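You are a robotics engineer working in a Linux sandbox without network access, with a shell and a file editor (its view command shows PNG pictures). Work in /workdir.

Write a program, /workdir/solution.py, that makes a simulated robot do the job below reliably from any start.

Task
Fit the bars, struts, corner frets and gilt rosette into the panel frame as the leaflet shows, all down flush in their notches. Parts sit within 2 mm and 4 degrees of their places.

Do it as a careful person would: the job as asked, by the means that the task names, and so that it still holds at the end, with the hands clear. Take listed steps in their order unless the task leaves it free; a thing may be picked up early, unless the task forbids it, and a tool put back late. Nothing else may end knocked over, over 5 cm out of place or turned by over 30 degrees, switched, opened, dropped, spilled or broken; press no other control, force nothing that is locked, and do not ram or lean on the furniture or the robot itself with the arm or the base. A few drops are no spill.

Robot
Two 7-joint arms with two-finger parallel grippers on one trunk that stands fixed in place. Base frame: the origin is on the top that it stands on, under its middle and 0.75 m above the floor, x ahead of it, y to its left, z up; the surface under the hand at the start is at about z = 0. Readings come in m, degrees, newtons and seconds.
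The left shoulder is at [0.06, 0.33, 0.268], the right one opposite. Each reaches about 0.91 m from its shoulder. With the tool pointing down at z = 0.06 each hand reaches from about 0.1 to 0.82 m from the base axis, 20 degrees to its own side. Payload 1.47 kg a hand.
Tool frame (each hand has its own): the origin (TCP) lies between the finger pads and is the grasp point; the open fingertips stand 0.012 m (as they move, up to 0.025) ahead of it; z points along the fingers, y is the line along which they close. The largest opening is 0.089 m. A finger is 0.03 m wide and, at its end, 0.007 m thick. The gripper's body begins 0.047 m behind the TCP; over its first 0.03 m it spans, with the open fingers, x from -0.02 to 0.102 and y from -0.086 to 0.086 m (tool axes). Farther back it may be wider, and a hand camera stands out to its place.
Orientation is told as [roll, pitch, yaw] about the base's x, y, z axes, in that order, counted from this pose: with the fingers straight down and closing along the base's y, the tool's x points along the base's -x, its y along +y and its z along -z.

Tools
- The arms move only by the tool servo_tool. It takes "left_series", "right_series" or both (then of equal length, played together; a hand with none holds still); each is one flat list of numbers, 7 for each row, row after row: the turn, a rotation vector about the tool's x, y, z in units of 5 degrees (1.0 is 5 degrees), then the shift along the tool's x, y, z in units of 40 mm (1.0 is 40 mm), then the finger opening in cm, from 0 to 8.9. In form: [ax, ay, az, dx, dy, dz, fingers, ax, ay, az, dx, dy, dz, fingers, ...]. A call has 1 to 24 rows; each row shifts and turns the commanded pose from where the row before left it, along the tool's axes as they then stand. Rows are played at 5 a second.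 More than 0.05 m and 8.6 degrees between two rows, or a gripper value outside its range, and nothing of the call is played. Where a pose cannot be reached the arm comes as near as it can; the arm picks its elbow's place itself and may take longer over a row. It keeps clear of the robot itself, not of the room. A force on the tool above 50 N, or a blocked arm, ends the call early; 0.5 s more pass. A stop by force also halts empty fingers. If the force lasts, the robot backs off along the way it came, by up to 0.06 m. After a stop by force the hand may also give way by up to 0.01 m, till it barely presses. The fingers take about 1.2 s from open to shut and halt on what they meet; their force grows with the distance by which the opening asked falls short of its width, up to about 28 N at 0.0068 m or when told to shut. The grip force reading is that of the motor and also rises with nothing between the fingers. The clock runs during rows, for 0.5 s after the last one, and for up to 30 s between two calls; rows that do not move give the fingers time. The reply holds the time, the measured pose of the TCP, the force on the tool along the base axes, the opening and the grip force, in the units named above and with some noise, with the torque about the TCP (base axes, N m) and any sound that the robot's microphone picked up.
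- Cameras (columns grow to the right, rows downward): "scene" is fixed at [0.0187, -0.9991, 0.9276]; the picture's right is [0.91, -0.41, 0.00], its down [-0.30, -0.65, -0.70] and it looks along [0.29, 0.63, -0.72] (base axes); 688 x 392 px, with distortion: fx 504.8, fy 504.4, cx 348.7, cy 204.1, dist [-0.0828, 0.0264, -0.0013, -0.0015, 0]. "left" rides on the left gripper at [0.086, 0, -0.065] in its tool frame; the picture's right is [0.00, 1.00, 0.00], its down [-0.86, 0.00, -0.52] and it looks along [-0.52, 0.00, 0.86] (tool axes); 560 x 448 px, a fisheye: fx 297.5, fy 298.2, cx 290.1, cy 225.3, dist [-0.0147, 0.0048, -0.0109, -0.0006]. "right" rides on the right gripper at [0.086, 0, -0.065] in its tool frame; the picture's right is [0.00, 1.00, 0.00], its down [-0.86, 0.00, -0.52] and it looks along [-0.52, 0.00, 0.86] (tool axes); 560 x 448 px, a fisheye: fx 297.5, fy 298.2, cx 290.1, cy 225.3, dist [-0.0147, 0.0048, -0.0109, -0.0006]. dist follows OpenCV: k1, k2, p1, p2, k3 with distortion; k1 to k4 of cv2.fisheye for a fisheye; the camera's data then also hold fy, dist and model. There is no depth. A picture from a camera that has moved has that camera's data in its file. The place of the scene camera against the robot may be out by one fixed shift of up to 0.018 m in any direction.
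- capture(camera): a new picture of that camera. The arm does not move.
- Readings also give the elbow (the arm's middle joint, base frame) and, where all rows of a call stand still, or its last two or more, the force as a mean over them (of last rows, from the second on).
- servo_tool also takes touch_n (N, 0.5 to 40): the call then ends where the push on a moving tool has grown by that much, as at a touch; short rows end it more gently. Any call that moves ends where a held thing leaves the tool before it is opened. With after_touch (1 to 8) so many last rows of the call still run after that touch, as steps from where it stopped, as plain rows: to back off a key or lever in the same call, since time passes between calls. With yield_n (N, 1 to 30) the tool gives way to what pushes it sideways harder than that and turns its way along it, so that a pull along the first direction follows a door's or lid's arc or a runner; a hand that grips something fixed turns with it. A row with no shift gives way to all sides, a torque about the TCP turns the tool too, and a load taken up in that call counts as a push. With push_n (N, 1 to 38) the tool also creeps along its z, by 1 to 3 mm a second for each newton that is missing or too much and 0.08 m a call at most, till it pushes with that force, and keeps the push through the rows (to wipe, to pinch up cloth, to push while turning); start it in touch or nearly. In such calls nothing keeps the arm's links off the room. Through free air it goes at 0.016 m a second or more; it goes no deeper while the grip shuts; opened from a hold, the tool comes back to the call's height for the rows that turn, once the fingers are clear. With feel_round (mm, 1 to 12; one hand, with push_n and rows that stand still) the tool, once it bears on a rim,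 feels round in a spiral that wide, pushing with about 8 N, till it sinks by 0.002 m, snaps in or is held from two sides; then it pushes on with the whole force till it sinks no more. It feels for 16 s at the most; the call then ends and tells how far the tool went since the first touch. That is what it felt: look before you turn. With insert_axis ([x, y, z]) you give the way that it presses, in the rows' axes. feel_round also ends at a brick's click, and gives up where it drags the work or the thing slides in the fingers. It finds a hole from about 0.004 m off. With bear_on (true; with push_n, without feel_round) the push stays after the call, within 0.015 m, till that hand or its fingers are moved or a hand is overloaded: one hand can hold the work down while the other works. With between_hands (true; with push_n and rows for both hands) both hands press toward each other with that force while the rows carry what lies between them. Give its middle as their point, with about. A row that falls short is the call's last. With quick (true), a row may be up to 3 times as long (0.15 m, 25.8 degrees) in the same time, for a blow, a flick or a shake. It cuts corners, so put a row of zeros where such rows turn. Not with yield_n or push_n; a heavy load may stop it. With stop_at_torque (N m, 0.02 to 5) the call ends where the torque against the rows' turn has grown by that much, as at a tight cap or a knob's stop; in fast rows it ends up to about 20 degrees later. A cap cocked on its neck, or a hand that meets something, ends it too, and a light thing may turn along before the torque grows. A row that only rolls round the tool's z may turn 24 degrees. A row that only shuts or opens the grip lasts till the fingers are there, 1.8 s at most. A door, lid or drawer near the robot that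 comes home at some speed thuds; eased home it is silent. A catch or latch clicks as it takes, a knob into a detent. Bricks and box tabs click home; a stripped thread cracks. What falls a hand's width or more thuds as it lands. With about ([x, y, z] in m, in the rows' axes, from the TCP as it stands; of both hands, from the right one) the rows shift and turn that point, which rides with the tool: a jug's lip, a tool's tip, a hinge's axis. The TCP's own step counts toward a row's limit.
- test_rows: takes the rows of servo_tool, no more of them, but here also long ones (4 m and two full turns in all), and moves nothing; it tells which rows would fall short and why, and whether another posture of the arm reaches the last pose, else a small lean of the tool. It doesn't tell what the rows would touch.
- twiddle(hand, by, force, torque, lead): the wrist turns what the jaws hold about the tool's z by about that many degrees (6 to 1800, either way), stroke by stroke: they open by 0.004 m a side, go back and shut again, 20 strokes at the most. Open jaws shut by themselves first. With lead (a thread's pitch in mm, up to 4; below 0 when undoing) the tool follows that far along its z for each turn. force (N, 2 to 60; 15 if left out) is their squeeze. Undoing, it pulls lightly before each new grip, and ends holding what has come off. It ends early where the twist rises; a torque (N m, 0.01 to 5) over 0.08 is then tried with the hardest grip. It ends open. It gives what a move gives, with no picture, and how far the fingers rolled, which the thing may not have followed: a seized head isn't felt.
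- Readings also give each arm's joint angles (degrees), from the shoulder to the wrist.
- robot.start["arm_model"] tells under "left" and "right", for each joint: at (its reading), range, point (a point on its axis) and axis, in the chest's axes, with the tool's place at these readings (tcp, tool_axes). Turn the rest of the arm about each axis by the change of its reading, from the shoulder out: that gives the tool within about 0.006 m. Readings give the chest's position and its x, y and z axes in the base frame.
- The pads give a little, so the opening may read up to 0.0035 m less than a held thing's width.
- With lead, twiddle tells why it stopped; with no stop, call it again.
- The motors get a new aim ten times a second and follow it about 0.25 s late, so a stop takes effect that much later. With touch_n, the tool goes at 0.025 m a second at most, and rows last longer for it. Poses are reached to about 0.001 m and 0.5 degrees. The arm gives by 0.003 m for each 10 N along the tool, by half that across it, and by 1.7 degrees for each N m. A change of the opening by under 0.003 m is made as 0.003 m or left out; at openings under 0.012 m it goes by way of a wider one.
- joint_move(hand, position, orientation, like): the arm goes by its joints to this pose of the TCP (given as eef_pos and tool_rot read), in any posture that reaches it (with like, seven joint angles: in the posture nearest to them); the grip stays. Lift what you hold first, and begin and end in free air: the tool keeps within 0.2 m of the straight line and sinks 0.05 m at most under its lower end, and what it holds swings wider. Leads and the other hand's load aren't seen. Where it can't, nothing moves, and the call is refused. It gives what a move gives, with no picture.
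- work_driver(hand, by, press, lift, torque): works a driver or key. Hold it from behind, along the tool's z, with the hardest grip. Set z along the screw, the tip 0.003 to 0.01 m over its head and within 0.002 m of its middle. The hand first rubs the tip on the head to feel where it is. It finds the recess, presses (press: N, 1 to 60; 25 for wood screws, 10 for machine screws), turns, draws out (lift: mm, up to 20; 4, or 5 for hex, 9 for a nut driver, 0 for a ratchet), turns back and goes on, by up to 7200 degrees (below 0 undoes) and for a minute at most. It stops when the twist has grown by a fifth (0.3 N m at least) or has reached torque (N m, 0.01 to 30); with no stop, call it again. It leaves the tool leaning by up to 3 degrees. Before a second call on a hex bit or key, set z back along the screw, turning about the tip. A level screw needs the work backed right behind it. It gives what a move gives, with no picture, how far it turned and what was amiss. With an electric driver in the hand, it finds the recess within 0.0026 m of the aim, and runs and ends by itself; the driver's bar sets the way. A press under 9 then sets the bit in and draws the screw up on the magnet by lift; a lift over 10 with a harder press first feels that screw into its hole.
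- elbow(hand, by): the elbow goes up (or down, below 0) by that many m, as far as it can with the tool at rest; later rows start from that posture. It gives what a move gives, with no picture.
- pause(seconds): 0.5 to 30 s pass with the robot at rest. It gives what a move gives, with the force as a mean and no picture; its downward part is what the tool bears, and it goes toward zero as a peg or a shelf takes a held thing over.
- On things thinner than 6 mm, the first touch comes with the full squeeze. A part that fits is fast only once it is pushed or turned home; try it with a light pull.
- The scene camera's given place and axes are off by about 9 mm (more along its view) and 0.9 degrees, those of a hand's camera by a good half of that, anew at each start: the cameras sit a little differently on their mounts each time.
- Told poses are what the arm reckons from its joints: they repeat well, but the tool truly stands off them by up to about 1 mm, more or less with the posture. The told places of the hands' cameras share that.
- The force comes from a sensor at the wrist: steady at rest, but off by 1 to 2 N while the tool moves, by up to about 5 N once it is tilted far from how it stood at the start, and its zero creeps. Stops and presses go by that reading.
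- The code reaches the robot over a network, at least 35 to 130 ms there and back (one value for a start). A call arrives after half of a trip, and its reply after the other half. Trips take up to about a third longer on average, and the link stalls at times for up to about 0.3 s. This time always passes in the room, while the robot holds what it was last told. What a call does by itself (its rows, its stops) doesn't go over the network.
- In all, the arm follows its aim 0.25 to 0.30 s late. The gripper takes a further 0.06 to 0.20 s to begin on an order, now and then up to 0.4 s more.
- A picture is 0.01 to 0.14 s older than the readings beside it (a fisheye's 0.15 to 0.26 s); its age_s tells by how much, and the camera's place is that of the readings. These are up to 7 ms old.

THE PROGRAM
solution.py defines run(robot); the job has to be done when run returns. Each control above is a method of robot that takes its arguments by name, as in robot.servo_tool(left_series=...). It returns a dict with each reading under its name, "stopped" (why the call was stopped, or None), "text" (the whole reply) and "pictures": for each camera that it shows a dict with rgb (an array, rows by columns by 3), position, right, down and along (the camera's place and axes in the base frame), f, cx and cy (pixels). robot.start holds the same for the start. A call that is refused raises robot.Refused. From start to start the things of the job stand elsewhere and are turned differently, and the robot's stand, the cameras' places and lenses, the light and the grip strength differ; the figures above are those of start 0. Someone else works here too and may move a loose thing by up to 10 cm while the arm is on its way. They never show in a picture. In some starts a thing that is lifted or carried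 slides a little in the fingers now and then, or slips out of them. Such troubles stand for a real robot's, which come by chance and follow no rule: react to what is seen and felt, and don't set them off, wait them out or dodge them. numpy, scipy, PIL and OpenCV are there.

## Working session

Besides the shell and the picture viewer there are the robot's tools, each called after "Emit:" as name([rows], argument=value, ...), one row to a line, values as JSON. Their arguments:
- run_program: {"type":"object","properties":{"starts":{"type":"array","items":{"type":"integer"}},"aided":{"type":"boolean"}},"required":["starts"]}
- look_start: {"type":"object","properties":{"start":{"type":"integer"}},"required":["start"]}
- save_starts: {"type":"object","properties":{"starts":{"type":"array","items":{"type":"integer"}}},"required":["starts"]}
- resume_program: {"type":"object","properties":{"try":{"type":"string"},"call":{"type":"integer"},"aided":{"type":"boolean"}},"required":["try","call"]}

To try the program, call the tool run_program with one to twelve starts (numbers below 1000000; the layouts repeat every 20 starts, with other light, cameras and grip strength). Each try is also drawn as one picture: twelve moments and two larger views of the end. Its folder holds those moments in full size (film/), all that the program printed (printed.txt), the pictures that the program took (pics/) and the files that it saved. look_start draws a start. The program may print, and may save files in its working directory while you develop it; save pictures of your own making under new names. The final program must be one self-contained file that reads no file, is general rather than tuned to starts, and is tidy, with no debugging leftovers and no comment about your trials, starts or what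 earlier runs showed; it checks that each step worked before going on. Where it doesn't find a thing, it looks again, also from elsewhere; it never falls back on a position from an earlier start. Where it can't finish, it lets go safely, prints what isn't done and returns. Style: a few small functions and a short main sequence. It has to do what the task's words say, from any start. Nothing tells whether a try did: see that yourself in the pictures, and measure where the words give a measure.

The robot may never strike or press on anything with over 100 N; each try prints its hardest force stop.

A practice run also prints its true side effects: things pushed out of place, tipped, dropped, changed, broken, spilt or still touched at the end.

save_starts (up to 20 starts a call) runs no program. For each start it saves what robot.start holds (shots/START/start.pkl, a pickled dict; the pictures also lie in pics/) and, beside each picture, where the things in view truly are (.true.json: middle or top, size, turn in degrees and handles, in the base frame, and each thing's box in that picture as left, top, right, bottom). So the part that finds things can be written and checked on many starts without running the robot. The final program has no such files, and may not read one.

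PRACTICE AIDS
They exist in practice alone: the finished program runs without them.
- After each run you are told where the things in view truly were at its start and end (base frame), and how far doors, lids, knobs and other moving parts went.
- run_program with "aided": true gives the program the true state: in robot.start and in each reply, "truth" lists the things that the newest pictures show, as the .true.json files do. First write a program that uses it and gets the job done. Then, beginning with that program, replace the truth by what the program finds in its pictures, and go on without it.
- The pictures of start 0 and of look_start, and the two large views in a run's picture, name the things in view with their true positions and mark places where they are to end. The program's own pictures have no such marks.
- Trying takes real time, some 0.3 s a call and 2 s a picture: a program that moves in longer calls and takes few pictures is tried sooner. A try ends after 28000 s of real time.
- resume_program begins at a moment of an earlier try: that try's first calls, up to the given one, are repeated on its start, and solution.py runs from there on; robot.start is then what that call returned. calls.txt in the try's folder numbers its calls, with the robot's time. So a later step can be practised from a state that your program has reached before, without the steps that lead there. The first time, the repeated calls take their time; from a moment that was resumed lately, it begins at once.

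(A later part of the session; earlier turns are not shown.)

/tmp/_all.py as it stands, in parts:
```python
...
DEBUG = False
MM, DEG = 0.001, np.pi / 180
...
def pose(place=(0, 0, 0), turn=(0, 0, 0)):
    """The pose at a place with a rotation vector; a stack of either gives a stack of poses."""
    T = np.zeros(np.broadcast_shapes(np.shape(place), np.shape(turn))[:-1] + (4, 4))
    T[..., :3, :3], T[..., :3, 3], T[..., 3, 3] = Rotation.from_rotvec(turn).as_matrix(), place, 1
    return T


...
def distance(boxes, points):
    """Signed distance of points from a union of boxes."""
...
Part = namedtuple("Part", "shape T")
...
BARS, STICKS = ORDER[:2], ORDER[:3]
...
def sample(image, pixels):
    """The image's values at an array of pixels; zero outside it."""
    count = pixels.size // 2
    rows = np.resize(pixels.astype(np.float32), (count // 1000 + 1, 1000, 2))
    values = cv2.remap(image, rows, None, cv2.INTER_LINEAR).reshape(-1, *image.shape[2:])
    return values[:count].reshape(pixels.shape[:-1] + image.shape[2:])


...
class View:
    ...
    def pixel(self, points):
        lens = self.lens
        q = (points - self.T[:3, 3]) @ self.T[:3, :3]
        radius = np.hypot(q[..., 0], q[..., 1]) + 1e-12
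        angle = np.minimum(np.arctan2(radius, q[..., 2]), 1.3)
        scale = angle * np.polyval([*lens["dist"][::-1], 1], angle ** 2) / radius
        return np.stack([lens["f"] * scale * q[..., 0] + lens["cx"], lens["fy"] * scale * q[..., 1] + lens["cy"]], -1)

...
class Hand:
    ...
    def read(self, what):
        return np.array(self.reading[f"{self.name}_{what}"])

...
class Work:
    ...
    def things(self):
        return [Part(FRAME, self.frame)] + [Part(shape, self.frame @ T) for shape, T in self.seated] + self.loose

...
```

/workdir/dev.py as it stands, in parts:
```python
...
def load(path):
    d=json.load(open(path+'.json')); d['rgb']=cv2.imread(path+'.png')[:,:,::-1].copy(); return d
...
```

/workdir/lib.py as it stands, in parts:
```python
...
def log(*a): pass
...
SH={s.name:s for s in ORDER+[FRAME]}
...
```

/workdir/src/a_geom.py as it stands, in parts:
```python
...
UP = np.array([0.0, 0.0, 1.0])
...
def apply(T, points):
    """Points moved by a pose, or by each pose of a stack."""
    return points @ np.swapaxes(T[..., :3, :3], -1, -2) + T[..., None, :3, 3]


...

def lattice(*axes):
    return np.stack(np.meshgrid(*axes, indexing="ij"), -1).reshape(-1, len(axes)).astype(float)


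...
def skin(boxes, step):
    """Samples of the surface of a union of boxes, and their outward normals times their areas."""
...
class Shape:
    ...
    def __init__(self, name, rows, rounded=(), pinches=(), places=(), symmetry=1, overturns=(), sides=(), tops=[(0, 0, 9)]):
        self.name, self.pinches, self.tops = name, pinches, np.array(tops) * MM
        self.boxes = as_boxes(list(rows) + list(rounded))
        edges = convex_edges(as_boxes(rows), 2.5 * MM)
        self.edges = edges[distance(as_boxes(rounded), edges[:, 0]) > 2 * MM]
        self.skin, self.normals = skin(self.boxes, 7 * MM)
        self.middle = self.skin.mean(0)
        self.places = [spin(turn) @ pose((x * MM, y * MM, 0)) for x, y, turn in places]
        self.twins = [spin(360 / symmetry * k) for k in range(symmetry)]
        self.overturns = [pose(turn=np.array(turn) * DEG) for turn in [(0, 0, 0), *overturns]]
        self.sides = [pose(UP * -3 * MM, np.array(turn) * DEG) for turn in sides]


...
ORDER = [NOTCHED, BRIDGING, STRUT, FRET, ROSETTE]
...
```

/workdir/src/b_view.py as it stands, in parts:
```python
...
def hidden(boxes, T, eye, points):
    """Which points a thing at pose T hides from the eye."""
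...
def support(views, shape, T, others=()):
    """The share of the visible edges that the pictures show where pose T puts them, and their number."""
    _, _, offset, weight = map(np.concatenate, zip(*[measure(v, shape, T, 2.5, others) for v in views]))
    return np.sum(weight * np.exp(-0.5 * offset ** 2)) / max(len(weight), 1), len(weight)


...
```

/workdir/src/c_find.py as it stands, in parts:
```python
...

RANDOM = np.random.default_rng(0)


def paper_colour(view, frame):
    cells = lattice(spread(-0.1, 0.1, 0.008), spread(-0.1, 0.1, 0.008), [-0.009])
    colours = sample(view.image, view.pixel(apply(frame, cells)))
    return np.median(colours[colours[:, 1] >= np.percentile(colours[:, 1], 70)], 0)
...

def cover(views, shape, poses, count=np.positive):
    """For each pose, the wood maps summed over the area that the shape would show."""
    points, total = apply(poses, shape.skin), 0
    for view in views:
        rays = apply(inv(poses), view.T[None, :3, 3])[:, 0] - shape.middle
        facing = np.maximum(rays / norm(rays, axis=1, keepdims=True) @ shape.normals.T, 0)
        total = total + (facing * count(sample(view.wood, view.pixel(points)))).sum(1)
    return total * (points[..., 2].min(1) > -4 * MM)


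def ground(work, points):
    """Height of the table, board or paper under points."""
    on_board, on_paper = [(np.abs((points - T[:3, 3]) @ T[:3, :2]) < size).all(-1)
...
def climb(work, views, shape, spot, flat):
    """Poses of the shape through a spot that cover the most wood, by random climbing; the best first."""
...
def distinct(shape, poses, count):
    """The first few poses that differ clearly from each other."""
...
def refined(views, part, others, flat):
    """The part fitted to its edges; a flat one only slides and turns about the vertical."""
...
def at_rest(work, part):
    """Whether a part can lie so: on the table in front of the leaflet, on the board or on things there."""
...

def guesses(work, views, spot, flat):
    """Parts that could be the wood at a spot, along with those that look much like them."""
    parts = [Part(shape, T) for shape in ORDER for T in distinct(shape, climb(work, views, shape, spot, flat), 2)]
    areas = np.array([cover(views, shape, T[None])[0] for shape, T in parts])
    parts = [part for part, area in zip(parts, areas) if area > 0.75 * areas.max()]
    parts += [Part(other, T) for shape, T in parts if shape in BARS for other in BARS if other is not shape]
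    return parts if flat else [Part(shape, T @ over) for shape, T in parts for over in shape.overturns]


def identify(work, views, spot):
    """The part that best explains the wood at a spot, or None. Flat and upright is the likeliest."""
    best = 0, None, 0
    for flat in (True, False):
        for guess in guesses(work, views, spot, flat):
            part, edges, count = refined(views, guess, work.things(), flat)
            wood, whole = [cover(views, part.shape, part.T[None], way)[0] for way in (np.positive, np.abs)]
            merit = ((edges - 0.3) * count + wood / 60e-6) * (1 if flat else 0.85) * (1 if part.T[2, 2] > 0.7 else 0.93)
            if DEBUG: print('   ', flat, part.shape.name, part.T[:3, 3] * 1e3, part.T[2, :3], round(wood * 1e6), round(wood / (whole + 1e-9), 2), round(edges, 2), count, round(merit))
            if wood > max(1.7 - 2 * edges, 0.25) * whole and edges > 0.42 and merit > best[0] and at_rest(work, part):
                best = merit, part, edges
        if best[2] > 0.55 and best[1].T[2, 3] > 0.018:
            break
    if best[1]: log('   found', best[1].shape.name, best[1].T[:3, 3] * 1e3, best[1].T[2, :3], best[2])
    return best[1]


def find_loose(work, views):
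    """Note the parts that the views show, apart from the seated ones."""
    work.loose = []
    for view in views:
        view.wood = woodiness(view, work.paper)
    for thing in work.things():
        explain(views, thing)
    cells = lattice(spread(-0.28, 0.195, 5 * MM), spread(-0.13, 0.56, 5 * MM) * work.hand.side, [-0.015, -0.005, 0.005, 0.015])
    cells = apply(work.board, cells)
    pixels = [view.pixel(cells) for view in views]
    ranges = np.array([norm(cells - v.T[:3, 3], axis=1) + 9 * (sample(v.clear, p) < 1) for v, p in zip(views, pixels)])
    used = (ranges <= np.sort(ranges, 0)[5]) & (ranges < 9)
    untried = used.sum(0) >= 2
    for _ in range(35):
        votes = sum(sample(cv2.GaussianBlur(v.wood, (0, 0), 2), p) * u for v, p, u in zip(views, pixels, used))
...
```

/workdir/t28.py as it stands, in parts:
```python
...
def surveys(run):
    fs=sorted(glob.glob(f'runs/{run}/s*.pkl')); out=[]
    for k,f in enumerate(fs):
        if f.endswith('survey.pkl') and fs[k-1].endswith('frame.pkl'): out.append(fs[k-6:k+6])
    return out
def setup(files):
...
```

View /workdir/v/t.png

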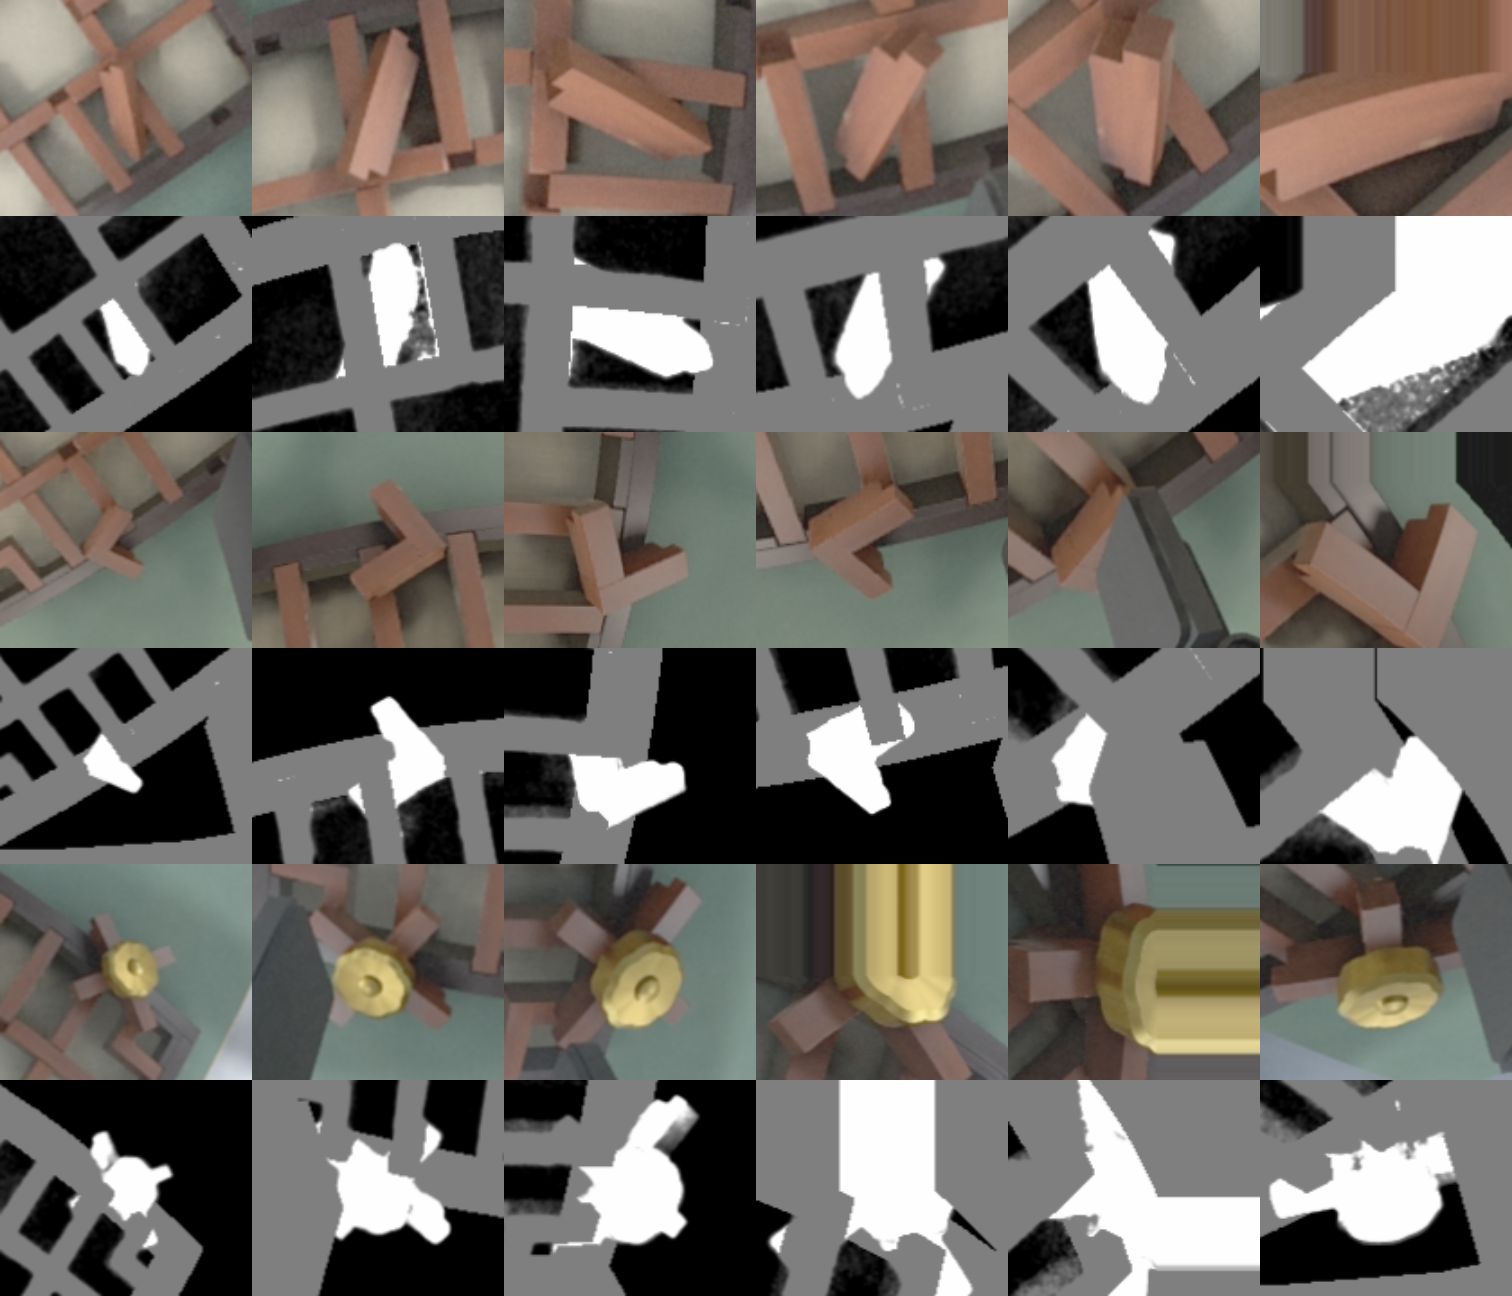

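```bash
cd /workdir; cp -r src src_027; cat > t30.py <<'E'
# finder benchmark over saved surveys: t30.py out.pkl half
from t28 import *
import os
os.environ['OMP_NUM_THREADS']='1'; cv2.setNumThreads(1)
cases=[]
for run in ['028_start16','028_start1','028_start10']:
    s=surveys(run); cases+=[(run,k) for k in range(len(s))][:len(s)-3]
for run in ['025_start15','025_start16','025_start17','025_start4','025_start5','025_start9']:
    s=surveys(run); cases+=[(run,k) for k in range(min(len(s),9))]
for n in (95,96,97,98,99,100,101,102,103,104,105,107):
    run=f'023_start{n}'; cases+=[(run,k) for k in range(1,len(surveys(run)))]
out={}
for run,k in cases[int(sys.argv[2])::2]:
    w,views,old=setup(surveys(run)[k]); t=time.time()
    find_loose(w,views)
    out[run,k]=dict(t=time.time()-t,seated=len(w.seated),hand=w.hand.name,
       new=[(p.shape.name,p.T,support(views,*p,[o for o in w.things() if o is not p])[0]) for p in w.loose],
       old=[(p.shape.name,p.T,support(views,*p,[o for o in w.things()[:1+len(w.seated)]+old if o is not p])[0]) for p in old])
    pickle.dump(out,open(f'{sys.argv[1]}{sys.argv[2]}.pkl','wb'))
print(len(cases))
E
python3 - <<'E'
import re
a=open('/workdir/src/a_geom.py').read(); b=open('/workdir/src/b_view.py').read(); c=open('/workdir/src/c_find.py').read()
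h=re.search(r'def hidden.*?\n\n\n',b,re.S).group(0)
b=b.replace(h,''); a=a.replace('def lattice(*axes):',h+'def lattice(*axes):')
a=a.replace('''        self.middle = self.skin.mean(0)
''','''        self.middle = self.skin.mean(0)
''')
c=c.replace('''RANDOM = np.random.default_rng(0)

''','''RANDOM = np.random.default_rng(0)
SIGHTLINES = Rotation.random(500, RANDOM).apply(UP)
IN_SIGHT = {shape: np.array([~hidden(shape.boxes, np.eye(4), line, shape.skin + shape.normals) for line in SIGHTLINES])
            for shape in ORDER}

''')
c=c.replace('''    """For each pose, the wood maps summed over the area that the shape would show."""''','''    """For each pose, the wood maps summed over the area that the shape would show, as if from 0.2 m."""''')
c=c.replace('''        facing = np.maximum(rays / norm(rays, axis=1, keepdims=True) @ shape.normals.T, 0)
''','''        facing = 0.2 ** 2 * rays / norm(rays, axis=1, keepdims=True) ** 3 @ shape.normals.T
        facing *= (facing > 0) & IN_SIGHT[shape][(rays @ SIGHTLINES.T).argmax(1)]
''')
open('/workdir/src/a_geom.py','w').write(a); open('/workdir/src/b_view.py','w').write(b); open('/workdir/src/c_find.py','w').write(c)
E
for r in 028_start1 028_start10 028_start16; do python3 t28.py $r -1;  python3 t28.py $r -2; done
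```

```text
left 7 36 s
right 7 33 s
   corner fret [ 403.09 -230.82   21.  ] [-0. -0.  1.] 0.68
   rosette [ 233.15 -329.74   21.  ] [ 0. -0.  1.] 0.75
   corner fret [ 345.33 -161.75   21.  ] [-0. -0.  1.] 0.72
   corner fret [ 251.45 -162.66   21.  ] [-0. -0.  1.] 0.74
   corner fret [ 578.06 -358.45   10.82] [0.01 0.41 0.91] 0.75
left 11 21 s
right 11 11 s
   rosette [ 237.65 -344.97   21.  ] [-0. -0.  1.] 0.71
right 12 31 s
   rosette [ 337.38 -193.02   42.91] [0.01 0.   1.  ] 0.62
left 12 22 s
   rosette [ 338.33 -192.28   42.92] [-0.   -0.01  1.  ] 0.6
```

```bash
cd /workdir; python3 t28.py 028_start10 -1 d | cut -c1-150 | head -24; python3 t28.py 028_start1 -1 d | cut -c1-150 | awk '/^spot/{p=($0 ~ /^spot \[ *4[0-4].* -[0-9][0-9]\./)} p' | head -42
```

```text
spot [ 369.96 -137.79   40.  ] 0.9230494 [0 1 2 3 5 7]
    True corner fret [ 356.51 -144.26   21.  ] [ 0. -0.  1.] 2887 0.94 0.3 266 48
    True corner fret [ 354.74 -148.72   21.  ] [0. 0. 1.] 2934 0.93 0.28 305 41
    True rosette [ 379.51 -145.4    21.  ] [ 0. -0.  1.] 2395 0.71 0.27 277 31
    True rosette [ 380.21 -142.22   21.  ] [ 0. -0.  1.] 2345 0.66 0.27 291 31
    False notched bar [428.55 -64.89 166.59] [-0.81  0.41  0.42] 981783 0.94 0.25 832 12899
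    False notched bar [428.84 -64.89 168.1 ] [-0.8   0.42 -0.43] 318975 0.55 0.21 832 4141
    False notched bar [429.15 -65.72 166.77] [-0.8  -0.43  0.43] 495317 0.54 0.21 816 6469
    False notched bar [429.59 -64.28 167.71] [-0.81 -0.41 -0.42] 750289 0.89 0.24 776 9850
    False notched bar [429.68 -59.   157.88] [-0.73 -0.68  0.02] 502537 0.68 0.18 973 6527
    False notched bar [428.9  -58.52 158.51] [-0.74  0.04  0.67] -153644 -0.22 0.18 979 -2118
    False notched bar [428.85 -58.6  157.99] [-0.73 -0.02 -0.68] -373526 -0.59 0.19 936 -5001
    False notched bar [429.52 -58.87 158.58] [-0.74  0.68 -0.04] 576269 0.8 0.16 1010 7482
    False bridging bar [431.84 -62.41 160.4 ] [ 0.78  0.04 -0.62] 837831 0.81 0.2 941 10967
    False bridging bar [431.11 -61.78 160.34] [ 0.79 -0.61  0.01] 466199 0.37 0.19 974 6058
    False bridging bar [431.87 -61.2  161.08] [ 0.79  0.62 -0.03] 400213 0.39 0.2 958 5196
    False bridging bar [431.51 -62.34 161.01] [ 0.78 -0.06  0.62] 966621 0.72 0.18 938 12646
    False bridging bar [429.1  -64.32 167.67] [-0.81  0.41  0.41] 853994 0.91 0.25 813 11219
    False bridging bar [428.34 -65.01 168.13] [-0.8   0.41 -0.43] 420625 0.6 0.21 844 5481
    False bridging bar [429.24 -65.15 167.81] [-0.8  -0.42  0.43] 290884 0.41 0.21 831 3770
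    False bridging bar [428.96 -65.28 166.22] [-0.81 -0.41 -0.42] 857481 0.94 0.24 819 11261
    False bridging bar [429.31 -59.45 157.85] [-0.74 -0.68  0.04] 503253 0.72 0.17 1001 6528
    False bridging bar [428.85 -58.46 158.41] [-0.74  0.03  0.67] -280723 -0.36 0.17 970 -3795
    False bridging bar [428.47 -58.05 158.71] [-0.74 -0.02 -0.68] -209124 -0.31 0.19 972 -2842
spot [409.7  -63.25  20.  ] 0.9230754 [0 1 2 3 4 5]
    True strut [414.13 -43.58  25.  ] [-0. -0.  1.] 4157 0.97 0.29 513 65
    True strut [415.3  -43.07  25.  ] [-0. -0.  1.] 3907 0.9 0.33 534 81
    True corner fret [425.89 -43.14  25.  ] [ 0. -0.  1.] 4059 0.89 0.18 462 13
    True corner fret [404.57 -68.38  25.  ] [0. 0. 1.] 3610 0.9 0.22 574 16
    False notched bar [429.63 -10.11 148.42] [-0.9  -0.4   0.15] 755100 0.81 0.18 753 9876
    False notched bar [430.68  -9.87 149.74] [-0.91  0.15  0.4 ] 470750 0.83 0.2 841 6139
    False notched bar [430.74 -10.09 148.53] [-0.9  -0.15 -0.41] 603507 0.85 0.2 817 7887
    False notched bar [429.81  -9.86 148.46] [-0.9   0.4  -0.14] 611379 0.87 0.18 770 7983
    False bridging bar [429.91  -9.33 149.01] [-0.9  -0.41  0.14] 533481 0.75 0.17 762 6952
    False bridging bar [430.48  -9.97 150.2 ] [-0.91  0.14  0.4 ] 576366 0.77 0.2 760 7531
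    False bridging bar [430.73  -9.89 149.3 ] [-0.9  -0.15 -0.41] 514025 0.85 0.2 836 6704
    False bridging bar [429.77 -10.02 148.27] [-0.9   0.4  -0.14] 790359 0.9 0.19 778 10342
spot [414.75 -38.26  40.  ] 0.92014784 [1 2 3 4 5 7]
    True strut [415.94 -43.07  25.  ] [-0. -0.  1.] 3963 0.96 0.31 530 71
    True strut [414.79 -43.66  25.  ] [0. 0. 1.] 4158 0.96 0.28 506 60
    True corner fret [424.95 -42.34  25.  ] [0. 0. 1.] 3571 0.84 0.21 456 19
    True corner fret [406.05 -63.17  25.  ] [0. 0. 1.] 3866 0.96 0.2 540 12
    False bridging bar [421.59 -13.27 149.54] [-0.95 -0.31  0.07] 17342148 0.67 0.17 739 228407
    False bridging bar [421.59 -12.43 149.92] [-0.95  0.04  0.31] 20959032 0.98 0.16 714 276058
    False bridging bar [421.98 -12.41 150.45] [-0.95 -0.04 -0.32] 24143873 0.95 0.15 713 318010
    False bridging bar [422.54 -12.33 150.67] [-0.95  0.32 -0.05] 11405393 0.77 0.16 726 150188
    False bridging bar [422.82 -12.84 151.55] [ 0.9  -0.23  0.36] 3484950 0.61 0.19 539 45867
    False bridging bar [422.89 -13.49 150.43] [0.9  0.37 0.24] 20090645 0.37 0.16 624 264628
    False bridging bar [422.7  -13.34 150.75] [ 0.9  -0.36 -0.24] 26578608 0.74 0.17 620 350111
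    False bridging bar [422.47 -13.14 150.64] [ 0.9   0.24 -0.36] 23587078 0.8 0.19 566 310709
    False notched bar [421.97 -12.77 150.09] [-0.95 -0.31  0.06] 13057694 0.91 0.16 717 171958
    False notched bar [421.93 -12.17 150.34] [-0.95  0.04  0.31] 18066218 0.89 0.15 703 237942
    False notched bar [421.91 -12.52 149.85] [-0.95 -0.03 -0.31] 33753165 0.96 0.16 712 444617
    False notched bar [421.53 -13.49 149.4 ] [-0.95  0.31 -0.08] 17794836 0.77 0.17 730 234369
    False notched bar [422.56 -13.33 151.19] [ 0.9  -0.24  0.36] 8395936 0.48 0.19 547 110567
    False notched bar [422.76 -13.61 150.49] [0.9  0.36 0.24] 57806636 0.68 0.16 603 761537
    False notched bar [422.65 -13.18 150.53] [ 0.9  -0.37 -0.23] 16585647 0.36 0.17 686 218445
    False notched bar [422.4  -13.13 150.64] [ 0.9   0.24 -0.36] 13954978 0.9 0.19 550 183808
spot [404.65 -88.24  10.  ] 0.68958163 [0 1 2 3 4 7]
    True strut [416.21 -43.41  25.  ] [-0. -0.  1.] 2877 0.98 0.32 534 58
    True strut [414.57 -43.6   25.  ] [-0.  0.  1.] 2859 0.97 0.31 546 51
    True corner fret [406.38 -65.83  25.  ] [0. 0. 1.] 2860 0.98 0.22 595 2
    True corner fret [404.32 -70.25  25.  ] [ 0. -0.  1.] 2650 0.92 0.23 620 -2
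    False notched bar [433.77  15.54  96.96] [0.64 0.71 0.29] 3760 0.18 0.21 1686 -69
    False notched bar [433.69  17.09  97.42] [ 0.63  0.1  -0.77] 6750 0.37 0.26 1651 33
    False notched bar [433.75  15.27  97.12] [ 0.63 -0.17  0.75] 6193 0.36 0.22 1750 -36Exception ignored on flushing sys.stdout:
BrokenPipeError: [Errno 32] Broken pipe
```

```bash
cd /workdir; python3 - <<'E'
import re
c=open('/workdir/src/c_find.py').read()
old=re.search(r'def cover.*?\n\n\n',c,re.S).group(0)
new='''def cover(views, shape, poses, count=np.positive):
    """For each pose, the wood maps summed over the area that the shape would show, as if from 0.2 m."""
    points, total = apply(poses, shape.skin), 0
    for view in views:
        rays = apply(inv(poses), view.T[None, :3, 3])[:, 0] - shape.middle
        facing = np.maximum(rays / norm(rays, axis=1, keepdims=True) @ shape.normals.T, 0)
        facing *= IN_SIGHT[shape][(rays @ SIGHTLINES.T).argmax(1)] * 0.2 ** 2 / np.square(points - view.T[:3, 3]).sum(-1)
        total = total + (facing * count(sample(view.wood, view.pixel(points)))).sum(1)
    return total * (points[..., 2].min(1) > -4 * MM) * (points[..., 2].mean(1) < 0.06)


'''
open('/workdir/src/c_find.py','w').write(c.replace(old,new))
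E
python3 t28.py 028_start10 -1 d | cut -c1-150 | head -14; python3 t28.py 028_start1 -1 d | cut -c1-150 | awk '/^spot/{p=($0 ~ /^spot \[ *4[0-4].* -[0-9][0-9]\./)} p' | head -32
```

```text
spot [ 369.96 -137.79   40.  ] 0.9230494 [0 1 2 3 5 7]
    True corner fret [ 353.77 -150.41   21.  ] [0. 0. 1.] 2995 0.92 0.26 337 38
    True corner fret [ 353.73 -143.85   21.  ] [ 0. -0.  1.] 2993 0.92 0.26 282 37
    True rosette [ 379.52 -145.37   21.  ] [-0.  0.  1.] 2601 0.72 0.27 277 35
    True rosette [ 380.5  -142.99   25.  ] [ 0. -0.  1.] 2807 0.74 0.31 529 50
    False strut [ 369.2 -136.7   39.1] [-0.92 -0.04 -0.39] 2998 0.94 0.17 533 -15
    False strut [ 369.43 -135.35   40.76] [-0.93 -0.35  0.11] 2732 0.94 0.18 550 -15
    False strut [ 370.64 -134.88   41.77] [-0.94  0.34  0.02] 2752 0.83 0.19 598 -18
    False strut [ 370.13 -135.03   41.58] [-0.91  0.02  0.41] 2978 0.97 0.19 542 -6
    False strut [ 370.76 -149.35   39.86] [-0.31  0.48  0.82] 2978 0.79 0.2 634 -11
    False strut [ 370.2  -148.19   39.15] [-0.42  0.81 -0.4 ] 2789 0.83 0.27 658 20
    False strut [ 370.62 -150.54   39.76] [-0.32 -0.82  0.47] 3012 0.81 0.24 638 9
    False strut [ 371.34 -148.2    38.68] [-0.34 -0.41 -0.84] 2966 0.8 0.21 620 -4
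    False corner fret [ 359.   -136.97   35.31] [0.07 0.53 0.84] 4049 0.97 0.36 630 87
spot [409.7  -63.25  20.  ] 0.9230754 [0 1 2 3 4 5]
    True strut [412.55 -50.5   25.  ] [ 0. -0.  1.] 4434 0.97 0.28 482 66
    True strut [414.25 -43.67  25.  ] [ 0. -0.  1.] 4429 0.95 0.29 513 70
    True corner fret [406.12 -64.82  25.  ] [ 0. -0.  1.] 4304 0.93 0.23 570 29
    True corner fret [405.82 -59.21  25.  ] [0. 0. 1.] 3920 0.81 0.25 511 42
    True rosette [403.85 -46.33  25.  ] [ 0. -0.  1.] 2586 0.36 0.19 565 -21
    False strut [412.91 -54.75  29.9 ] [ 0.49 -0.86  0.13] 5783 0.97 0.29 658 72
    False strut [412.52 -52.74  30.16] [ 0.54 -0.01  0.84] 4821 1.0 0.37 599 104
    False strut [412.24 -53.06  30.27] [ 0.53 -0.   -0.85] 4796 1.0 0.35 609 88
    False strut [413.31 -53.31  30.78] [ 0.44  0.89 -0.15] 5369 0.97 0.28 654 58
    False strut [411.83 -55.72  28.68] [0.45 0.83 0.33] 5196 0.95 0.3 543 67
    False strut [410.25 -54.63  33.12] [ 0.38  0.07 -0.92] 4457 0.94 0.46 639 140
    False strut [409.75 -56.16  32.45] [ 0.36 -0.07  0.93] 4180 0.94 0.48 560 145
    False strut [412.69 -54.02  29.6 ] [ 0.52 -0.75 -0.41] 5360 0.98 0.34 607 89
    False corner fret [418.7  -30.72  44.05] [-0.65  0.76 -0.04] 5239 1.0 0.26 468 53
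    False corner fret [418.5  -30.68  41.2 ] [ 0.69 -0.72  0.06] 4984 0.99 0.26 477 51
    False corner fret [412.7  -42.47  59.99] [-0.37 -0.9   0.23] 5148 0.91 0.28 561 57
    False corner fret [412.59 -42.18  60.02] [-0.87 -0.43 -0.25] 5297 0.92 0.27 562 58
    False rosette [413.08 -52.59  35.36] [ 0.82  0.56 -0.11] 5997 0.78 0.2 718 25
    False rosette [409.51 -58.82  35.24] [-0.77 -0.64  0.06] 5422 0.76 0.22 718 28
spot [414.68 -73.26  30.  ] 0.5689166 [0 1 2 3 4 7]
    True strut [419.17 -52.81  25.  ] [0. 0. 1.] 553 0.96 0.32 269 16
    True strut [422.16 -55.69  25.  ] [-0. -0.  1.] 495 0.82 0.26 265 -1
    True corner fret [407.55 -82.36  25.  ] [0. 0. 1.] 252 0.97 0.22 311 -22
    True corner fret [402.4  -83.14  21.  ] [-0. -0.  1.] 317 0.86 0.4 94 15
    False strut [414.85 -51.82  31.65] [ 0.28  0.95 -0.11] 199 0.55 0.37 501 30
    False strut [418.25 -52.47  29.87] [ 0.4  -0.05 -0.92] 402 0.99 0.32 336 11
    False strut [417.39 -51.28  29.44] [0.33 0.15 0.93] 333 0.95 0.36 297 20
    False strut [415.94 -52.55  30.73] [ 0.32 -0.95  0.07] 203 0.54 0.33 428 13
    False strut [421.51 -45.52  36.61] [ 0.33 -0.25  0.91] 858 0.99 0.29 413 10
    False strut [420.64 -42.94  41.29] [0.27 0.93 0.25] 771 0.93 0.28 518 2
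    False strut [419.94 -43.98  40.6 ] [ 0.32 -0.93 -0.17] 708 0.98 0.31 462 14
```

```bash
cd /workdir; python3 - <<'E'
import re
c=open('/workdir/src/c_find.py').read()
old=re.search(r'def identify.*?\n\n\n',c,re.S).group(0)
new='''def judged(work, views, guess, flat):
    """A guess fitted to the edges and rated by them and by the wood it covers. Flat and upright is the likeliest."""
    part, edges, count = refined(views, guess, work.things(), flat)
    wood, whole = [cover(views, part.shape, part.T[None], way)[0] for way in (np.positive, np.abs)]
    merit = ((edges - 0.3) * count + wood / 60e-6) * (1 if flat else 0.85) * (1 if part.T[2, 2] > 0.7 else 0.93)
    if DEBUG: print('   ', flat, part.shape.name, part.T[:3, 3] * 1e3, part.T[2, :3], round(wood * 1e6), round(wood / (whole + 1e-9), 2), round(edges, 2), count, round(merit))
    return Find(merit * at_rest(work, part), edges * (wood > max(1.7 - 2 * edges, 0.25) * whole), part)


def jiggled(part):
    """The part shifted and turned a little at random, and perhaps overturned."""
    shape, size = part.shape, norm(part.shape.skin.std(0))
    jiggle = pose(shape.middle + RANDOM.normal(0, 3 * MM, 3), RANDOM.normal(0, 4 * MM / size, 3)) @ pose(-shape.middle)
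    return Part(shape, part.T @ jiggle @ shape.overturns[RANDOM.integers(len(shape.overturns))])


def identify(work, views, spot):
    """The part that best explains the wood at a spot, or None. On the frame, unclear guesses are varied at random."""
    def best(least_edges):
        return sorted((find for find in finds if find.edges >= least_edges and find.merit > 0), key=lambda find: -find.merit)

    finds = [judged(work, views, guess, True) for guess in guesses(work, views, spot, True)]
    if not any(find.edges > 0.55 and find.part.T[2, 3] > 0.018 for find in best(0.42)[:1]):
        finds += [judged(work, views, guess, False) for guess in guesses(work, views, spot, False)]
    for _ in range(80 * (np.abs(apply(inv(work.frame), spot[None])).max() < 0.15)):
        if best(0) and best(0)[0].edges < 0.58:
            finds.append(judged(work, views, jiggled(best(0)[RANDOM.integers(len(best(0)[:4]))].part), False))
    if best(0.42): log('   found', best(0.42)[0].part.shape.name, best(0.42)[0].part.T[:3, 3] * 1e3, best(0.42)[0].part.T[2, :3], best(0.42)[0].edges)
    return next((find.part for find in best(0.42)), None)


'''
c=c.replace(old,new).replace('''RANDOM = np.random.default_rng(0)
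''','''Find = namedtuple("Find", "merit edges part")
RANDOM = np.random.default_rng(0)
''')
open('/workdir/src/c_find.py','w').write(c)
E
for r in 028_start1 028_start10 028_start16; do (python3 t28.py $r -1;  python3 t28.py $r -3) > /tmp/a & (python3 t28.py $r -2; python3 t28.py $r -4) > /tmp/b; wait; cat /tmp/a /tmp/b; done
```

```text
left 7 59 s
   strut [411.79 -47.18  36.57] [0.4  0.06 0.91] 0.43
   strut [417.43 -43.93  37.02] [-0.37 -0.68  0.64] 0.67
left 7 32 s
   strut [417.48 -44.02  36.97] [-0.36 -0.68  0.64] 0.7
right 7 48 s
   strut [418.83 -42.57  36.17] [-0.3  -0.7   0.65] 0.61
   corner fret [ 403.09 -230.82   21.  ] [-0. -0.  1.] 0.68
   rosette [ 233.15 -329.74   21.  ] [-0.  0.  1.] 0.75
   corner fret [ 345.33 -161.76   21.  ] [-0. -0.  1.] 0.72
   corner fret [ 251.45 -162.66   21.  ] [-0. -0.  1.] 0.74
   corner fret [ 578.09 -358.46   10.76] [0.01 0.41 0.91] 0.75
right 7 48 s
   strut [418.18 -43.94  36.66] [-0.36 -0.68  0.64] 0.7
   corner fret [ 402.78 -230.76   21.  ] [ 0. -0.  1.] 0.69
   corner fret [ 251.19 -163.07   21.  ] [-0. -0.  1.] 0.71
   rosette [ 233.18 -329.91   21.  ] [-0. -0.  1.] 0.75
   corner fret [ 345.1  -161.84   21.  ] [-0.  0.  1.] 0.72
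   corner fret [ 578.44 -358.28   10.27] [0.   0.41 0.91] 0.75
left 11 22 s
   corner fret [ 363.5 -132.5   42.2] [0.01 0.05 1.  ] 0.69
left 11 9 s
   corner fret [ 364.02 -131.98   43.05] [ 0.01 -0.01  1.  ] 0.76
right 11 29 s
   rosette [ 237.65 -344.97   21.  ] [ 0. -0.  1.] 0.71
   corner fret [ 363.59 -133.4    41.92] [-0.    0.06  1.  ] 0.58
right 11 9 s
   corner fret [ 363.83 -132.77   42.82] [-0. -0.  1.] 0.62
   rosette [ 237.41 -344.69   21.  ] [ 0. -0.  1.] 0.72
right 12 34 s
   rosette [ 337.71 -193.33   42.64] [-0.01 -0.01  1.  ] 0.63
right 12 25 s
   rosette [ 337.46 -193.14   42.87] [-0.   -0.01  1.  ] 0.67
left 12 22 s
   rosette [ 338.38 -192.45   42.83] [-0.01 -0.    1.  ] 0.61
left 12 28 s
   rosette [ 338.25 -192.38   42.82] [-0.   -0.01  1.  ] 0.59
```

```bash
cd /workdir; export OMP_NUM_THREADS=1 OPENBLAS_NUM_THREADS=1; (python3 t30.py /tmp/bA 0 > /tmp/a 2>&1 & python3 t30.py /tmp/bA 1 > /tmp/b 2>&1; wait); cat /tmp/a /tmp/b
```

```text
Still running in the background as job /tmp/bash_jobs.1000/b03be9c79718 (pid 3171).
```

```bash
cd /workdir; cat /tmp/a /tmp/b; cat > t31.py <<'E'
from lib import *
out={}
for h in '01': out.update(pickle.load(open(f'{sys.argv[1]}{h}.pkl','rb')))
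def same(a,b):
    return a[0]==b[0] and distance(SH[a[0]].boxes,apply(inv(a[1])@b[1],SH[a[0]].skin)).max()<2*MM
n=0
for k in sorted(out):
    o=out[k]; n+=len(o['new'])
    only=lambda A,B:[a for a in A if not any(same(a,b) for b in B)]
    f=lambda L:'; '.join(f"{a[0]} {(a[1][:3,3]*1e3).round()} {a[1][2,:3].round(2)} {a[2]:.2f}" for a in L)
    a,b=only(o['new'],o['old']),only(o['old'],o['new'])
    if a or b: print(k,o['hand'],o['seated'],round(o['t']),'NEW',f(a),'| OLD',f(b))
print(len(out),n,np.mean([o['t'] for o in out.values()]),np.max([o['t'] for o in out.values()]))
print(np.sort([a[2] for o in out.values() for a in o['new']])[:25])
E
python3 t31.py /tmp/bA | sed 's/  */ /g'
```

```text
104
104
('025_start15', 8) right 8 24 NEW corner fret [262. 79. 44.] [-0.76 -0. 0.65] 0.64 | OLD 
('025_start4', 2) left 1 13 NEW bridging bar [427. -18. 33.] [-0.1 0. 0.99] 0.65 | OLD notched bar [426. -14. 33.] [0.09 0. 1. ] 0.70
('025_start4', 5) left 2 33 NEW bridging bar [397. 5. 43.] [-0. -0. 1.] 0.53; strut [280. 5. 43.] [-0. 0. 1.] 0.77 | OLD bridging bar [359. 5. 43.] [0. 0. 1.] 0.70
('025_start5', 8) left 7 15 NEW strut [486. -71. 36.] [-0.38 0.92 -0.03] 0.66 | OLD 
('028_start1', 1) right 4 28 NEW corner fret [ 577. -358. 12.] [-0. 0.41 0.91] 0.70 | OLD corner fret [ 581. -359. 9.] [0. 0. 1.] 0.44
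('028_start1', 2) right 5 39 NEW strut [418. -44. 37.] [-0.36 -0.68 0.64] 0.72 | OLD 
('028_start1', 3) left 7 33 NEW strut [417. -44. 37.] [-0.37 -0.67 0.64] 0.70 | OLD 
('028_start1', 4) right 7 35 NEW strut [416. -49. 34.] [-0.36 0.68 -0.64] 0.61; corner fret [ 578. -359. 10.] [0. 0.41 0.91] 0.73 | OLD corner fret [ 581. -360. 9.] [0. 0. 1.] 0.43
('028_start1', 5) left 7 43 NEW strut [415. -40. 43.] [0.28 0.03 0.96] 0.47 | OLD 
('028_start1', 6) right 7 37 NEW strut [416. -49. 35.] [-0.35 0.68 -0.64] 0.60 | OLD 
('028_start10', 6) right 10 13 NEW corner fret [ 364. -133. 43.] [ 0. -0. 1.] 0.63 | OLD 
('028_start10', 7) left 11 13 NEW corner fret [ 364. -132. 43.] [-0.01 0.01 -1. ] 0.60 | OLD 
('028_start10', 8) right 11 9 NEW corner fret [ 364. -133. 43.] [-0.01 -0.01 1. ] 0.59 | OLD 
('028_start10', 9) left 11 13 NEW corner fret [ 364. -132. 43.] [ 0.01 -0.01 1. ] 0.76 | OLD 
('028_start10', 10) right 11 10 NEW corner fret [ 364. -133. 43.] [0. 0. 1.] 0.63 | OLD 
('028_start16', 10) right 11 20 NEW | OLD corner fret [ 313. -149. 26.] [-0. 0.57 -0.82] 0.69
('028_start16', 11) right 12 19 NEW rosette [ 338. -193. 43.] [0.01 0. 1. ] 0.65 | OLD 
('028_start16', 12) left 12 59 NEW rosette [ 338. -192. 43.] [ 0. -0.01 1. ] 0.60 | OLD 
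('028_start16', 13) right 12 28 NEW rosette [ 338. -193. 43.] [-0.01 -0. 1. ] 0.65 | OLD 
('028_start16', 14) left 12 41 NEW rosette [ 338. -193. 43.] [ 0. -0.01 1. ] 0.60 | OLD 
104 460 18.124226074952347 58.867185831069946
[0.47 0.53 0.54 0.58 0.59 0.59 0.59 0.59 0.6 0.6 0.6 0.6 0.6 0.6 0.6 0.61 0.61 0.61 0.62 0.62 0.62 0.62 0.63 0.63 0.63]
```

```bash
cd /workdir; python3 - <<'E'
import re
c=open('/workdir/src/c_find.py').read()
old=re.search(r'def guesses.*?(?=def find_loose)',c,re.S).group(0)
new='''def guesses(work, views, spot, flat):
    """Parts that could be the wood at a spot, along with those that look much like them."""
    parts = [Part(shape, T) for shape in ORDER for T in distinct(shape, climb(work, views, shape, spot, flat), 2)]
    areas = np.array([cover(views, shape, T[None])[0] for shape, T in parts])
    return [like for part, area in zip(parts, areas) if area > 0.75 * areas.max() for like in lookalikes(part, flat)]


def lookalikes(part, flat=False):
    shapes = BARS if part.shape in BARS else [part.shape]
    return [Part(shape, part.T @ over) for shape in shapes for over in shape.overturns[:1 if flat else None]]


def jiggled(part):
    """One of the part's lookalikes, shifted and turned a little at random."""
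    shape, T = RANDOM.choice(np.array(lookalikes(part), object))
    spans = shape.skin.std(0)
    shift, turn = RANDOM.normal(0, 2 * MM + spans ** 2 / 0.2), RANDOM.normal(0, 3 * MM / np.sqrt(spans @ spans - spans ** 2))
    return Part(shape, T @ pose(shape.middle + shift, turn) @ pose(-shape.middle))


def judged(work, views, guess, flat=False):
    """A guess fitted to the edges, and rated by them and by the wood it covers. Flat and upright is the likeliest."""
    part, edges, count = refined(views, guess, work.things(), flat)
    wood, whole = [cover(views, part.shape, part.T[None], way)[0] for way in (np.positive, np.abs)]
    merit = ((edges - 0.3) * count + wood / 60e-6) * (1 if flat else 0.85) * (1 if part.T[2, 2] > 0.7 else 0.93)
    if DEBUG: print('   ', flat, part.shape.name, part.T[:3, 3] * 1e3, part.T[2, :3], round(wood * 1e6), round(wood / (whole + 1e-9), 2), round(edges, 2), count, round(merit))
    return Find(merit * at_rest(work, part), edges * (wood > max(1.7 - 2 * edges, 0.25) * whole), part)


def ranked(finds, edges=0):
    return sorted((find for find in finds if find.merit > 0 and find.edges >= edges), key=lambda find: -find.merit)


def identify(work, views, spot):
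    """The part that best explains the wood at a spot, or None. On the frame, where outlines tell less, more is tried."""
    finds = [judged(work, views, guess, True) for guess in guesses(work, views, spot, True)]
    if not any(find.edges > 0.55 and find.part.T[2, 3] > 0.018 for find in ranked(finds, 0.42)[:1]):
        finds += [judged(work, views, guess) for guess in guesses(work, views, spot, False)]
        for count in [4] * 25 + [1] * 25 if np.abs(apply(inv(work.frame), spot[None])).max() < 0.15 else ():
            finds += [judged(work, views, jiggled(find.part)) for find in ranked(finds)[:count]]
        finds += [judged(work, views, like) for find in ranked(finds, 0.42)[:1] for like in lookalikes(find.part)]
    for f in ranked(finds, 0.42)[:1]: log('   found', f.part.shape.name, f.part.T[:3, 3] * 1e3, f.part.T[2, :3], f.edges)
    return next((find.part for find in ranked(finds, 0.42)), None)


'''
c=c.replace(old,new).replace('''    shape, T = RANDOM.choice(np.array(lookalikes(part), object))
''','''    likes = lookalikes(part)
    shape, T = likes[RANDOM.integers(len(likes))]
''')
open('/workdir/src/c_find.py','w').write(c)
E
sed -i 's/^out={}$/out={}\nif len(sys.argv)>3: cases=[c for c in cases if c[0][:3]!="023"]/' t30.py
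export OMP_NUM_THREADS=1 OPENBLAS_NUM_THREADS=1; (python3 t30.py /tmp/bB 0 > /tmp/a 2>&1 & python3 t30.py /tmp/bB 1 > /tmp/b 2>&1; wait); cat /tmp/a /tmp/b
```

```text
Still running in the background as job /tmp/bash_jobs.1000/dd37d1804dbf (pid 3481).
```

```bash
cd /workdir; cat /tmp/bash_jobs.1000/dd37d1804dbf/rc /tmp/a /tmp/b; pgrep -af t30; cmp solution.py good_027.py && echo solution-ok
```

```text
0
104
104
solution-ok
```

```bash
cd /workdir; python3 t31.py /tmp/bB | sed 's/  */ /g'
```

```text
('025_start15', 8) right 8 34 NEW corner fret [262. 79. 45.] [-0.76 -0.01 0.66] 0.64 | OLD 
('025_start5', 8) left 7 25 NEW strut [486. -72. 35.] [-0.37 0.93 -0.04] 0.67 | OLD 
('028_start1', 1) right 4 24 NEW corner fret [ 577. -358. 12.] [-0. 0.41 0.91] 0.71 | OLD corner fret [ 581. -359. 9.] [0. 0. 1.] 0.44
('028_start1', 2) right 5 45 NEW strut [418. -44. 37.] [-0.36 -0.68 0.64] 0.72 | OLD 
('028_start1', 3) left 7 39 NEW strut [417. -44. 37.] [0.37 0.67 0.64] 0.70 | OLD 
('028_start1', 4) right 7 36 NEW strut [418. -44. 36.] [-0.36 -0.68 0.64] 0.71; corner fret [ 578. -359. 10.] [0. 0.41 0.91] 0.73 | OLD corner fret [ 581. -360. 9.] [0. 0. 1.] 0.43
('028_start1', 5) left 7 62 NEW strut [418. -44. 37.] [0.36 0.68 0.64] 0.69 | OLD 
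('028_start1', 6) right 7 46 NEW strut [418. -44. 37.] [0.36 0.68 0.64] 0.70 | OLD 
('028_start10', 6) right 10 26 NEW corner fret [ 364. -133. 43.] [-0. -0.01 1. ] 0.63 | OLD 
('028_start10', 7) left 11 24 NEW corner fret [ 364. -132. 43.] [ 0.01 -0.02 1. ] 0.74 | OLD 
('028_start10', 8) right 11 21 NEW corner fret [ 364. -133. 44.] [-0.01 -0.05 1. ] 0.58 | OLD 
('028_start10', 9) left 11 24 NEW corner fret [ 364. -132. 43.] [ 0.01 -0.01 1. ] 0.76 | OLD 
('028_start10', 10) right 11 22 NEW corner fret [ 364. -133. 43.] [ 0. -0. 1.] 0.63 | OLD 
('028_start16', 11) right 12 36 NEW rosette [ 338. -193. 43.] [-0.01 -0. 1. ] 0.65 | OLD 
('028_start16', 12) left 12 22 NEW rosette [ 338. -192. 43.] [-0.01 0.01 1. ] 0.60 | OLD 
('028_start16', 13) right 12 32 NEW rosette [ 338. -193. 43.] [-0.01 -0. 1. ] 0.65 | OLD 
('028_start16', 14) left 12 25 NEW rosette [ 338. -192. 43.] [-0. 0.01 1. ] 0.60 | OLD 
104 459 23.17339416192128 65.79297161102295
[0.54 0.58 0.58 0.59 0.59 0.59 0.6 0.6 0.6 0.6 0.6 0.61 0.62 0.62 0.62 0.62 0.62 0.63 0.63 0.63 0.63 0.63 0.63 0.64 0.64]
```

```bash
cd /workdir; cat > t32.py <<'E'
import re,glob,numpy as np
np.set_printoptions(precision=1,suppress=True,linewidth=200)
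arr=lambda s:[np.array(x.split(),float) for x in re.findall(r'\[([-0-9. e]+)\]',s)]
rows=[]
for f in sorted(glob.glob('runs/02[358]*/log.txt')+glob.glob('runs/016*/log.txt')):
    L=open(f).read().split('\n'); fret=False
    for k,l in enumerate(L):
        if l.startswith('calibrate'): c=arr(l)[1]
        if l.startswith('====='): fret='corner fret seat' in l and abs(arr(l)[1][2])>0.99; head=l
        if l.startswith('held'): free=arr(L[k-1] if 'play' in L[k-1] else L[k-2]) 
        if fret and l.startswith('down') and 'rubbed' in L[k-2]:
            h=arr(l)[0][2]; a=arr(L[k-1])
            if h<5.8: continue
            F,t=a[3]-free[3],a[4]-free[4]
            if F[2]<3: continue
            z=-0.027; r=np.array([(z*F[0]-t[1])/F[2],(t[0]+z*F[1])/F[2]])*1e3
            p=(a[0]-c)[:2]; s=np.sign(p); g=np.argmax(np.abs(p))
            q=(r*s)[[g,1-g]]
            print(f[5:17],'h',h,'tcp',p,'F',F,'contact (along gripped arm, toward far arm)',q)
E
python3 t32.py | cut -c1-170
```

```text
016_start86/ h 5.97 tcp [-101.7   79.1] F [-1.4 -0.7  3. ] contact (along gripped arm, toward far arm) [-5.9 13. ]
016_start90/ h 5.96 tcp [-101.6   78.9] F [-0.9 -2.2  5.5] contact (along gripped arm, toward far arm) [1. 9.]
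023_start102 h 6.7 tcp [102.9  78.9] F [-2.  -1.   6.8] contact (along gripped arm, toward far arm) [16.8 -7.8]
023_start102 h 6.7 tcp [102.9  79. ] F [-1.5 -1.2  7. ] contact (along gripped arm, toward far arm) [15.8 -5.4]
023_start102 h 6.8 tcp [102.6  79.2] F [-0.6  0.8  4.5] contact (along gripped arm, toward far arm) [ 16.9 -13.7]
023_start102 h 6.84 tcp [102.7  78.4] F [-1.8 -2.5  6.3] contact (along gripped arm, toward far arm) [12.5 -8.3]
023_start102 h 6.98 tcp [102.2  78.4] F [-1.2 -2.3  6.1] contact (along gripped arm, toward far arm) [ 10.2 -19.3]
023_start102 h 6.98 tcp [102.2  78.4] F [-0.2 -0.4  4.6] contact (along gripped arm, toward far arm) [ -5.3 -10.7]
023_start102 h 6.93 tcp [102.   78.6] F [-1.3 -2.1  6.5] contact (along gripped arm, toward far arm) [ 13.1 -17.4]
023_start102 h 6.93 tcp [102.   78.5] F [-0.5 -1.   4.7] contact (along gripped arm, toward far arm) [ 19.9 -15.5]
023_start102 h 6.89 tcp [101.9  78.5] F [0.1 0.3 3.8] contact (along gripped arm, toward far arm) [ 30.9 -17.9]
023_start95/ h 6.8 tcp [-102.6   79.7] F [ 1.1 -2.6  4.5] contact (along gripped arm, toward far arm) [-40.1  11.2]
023_start97/ h 8.12 tcp [ 78.8 104.2] F [ 0.2 -1.1  7.4] contact (along gripped arm, toward far arm) [  9.4 -11.5]
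```

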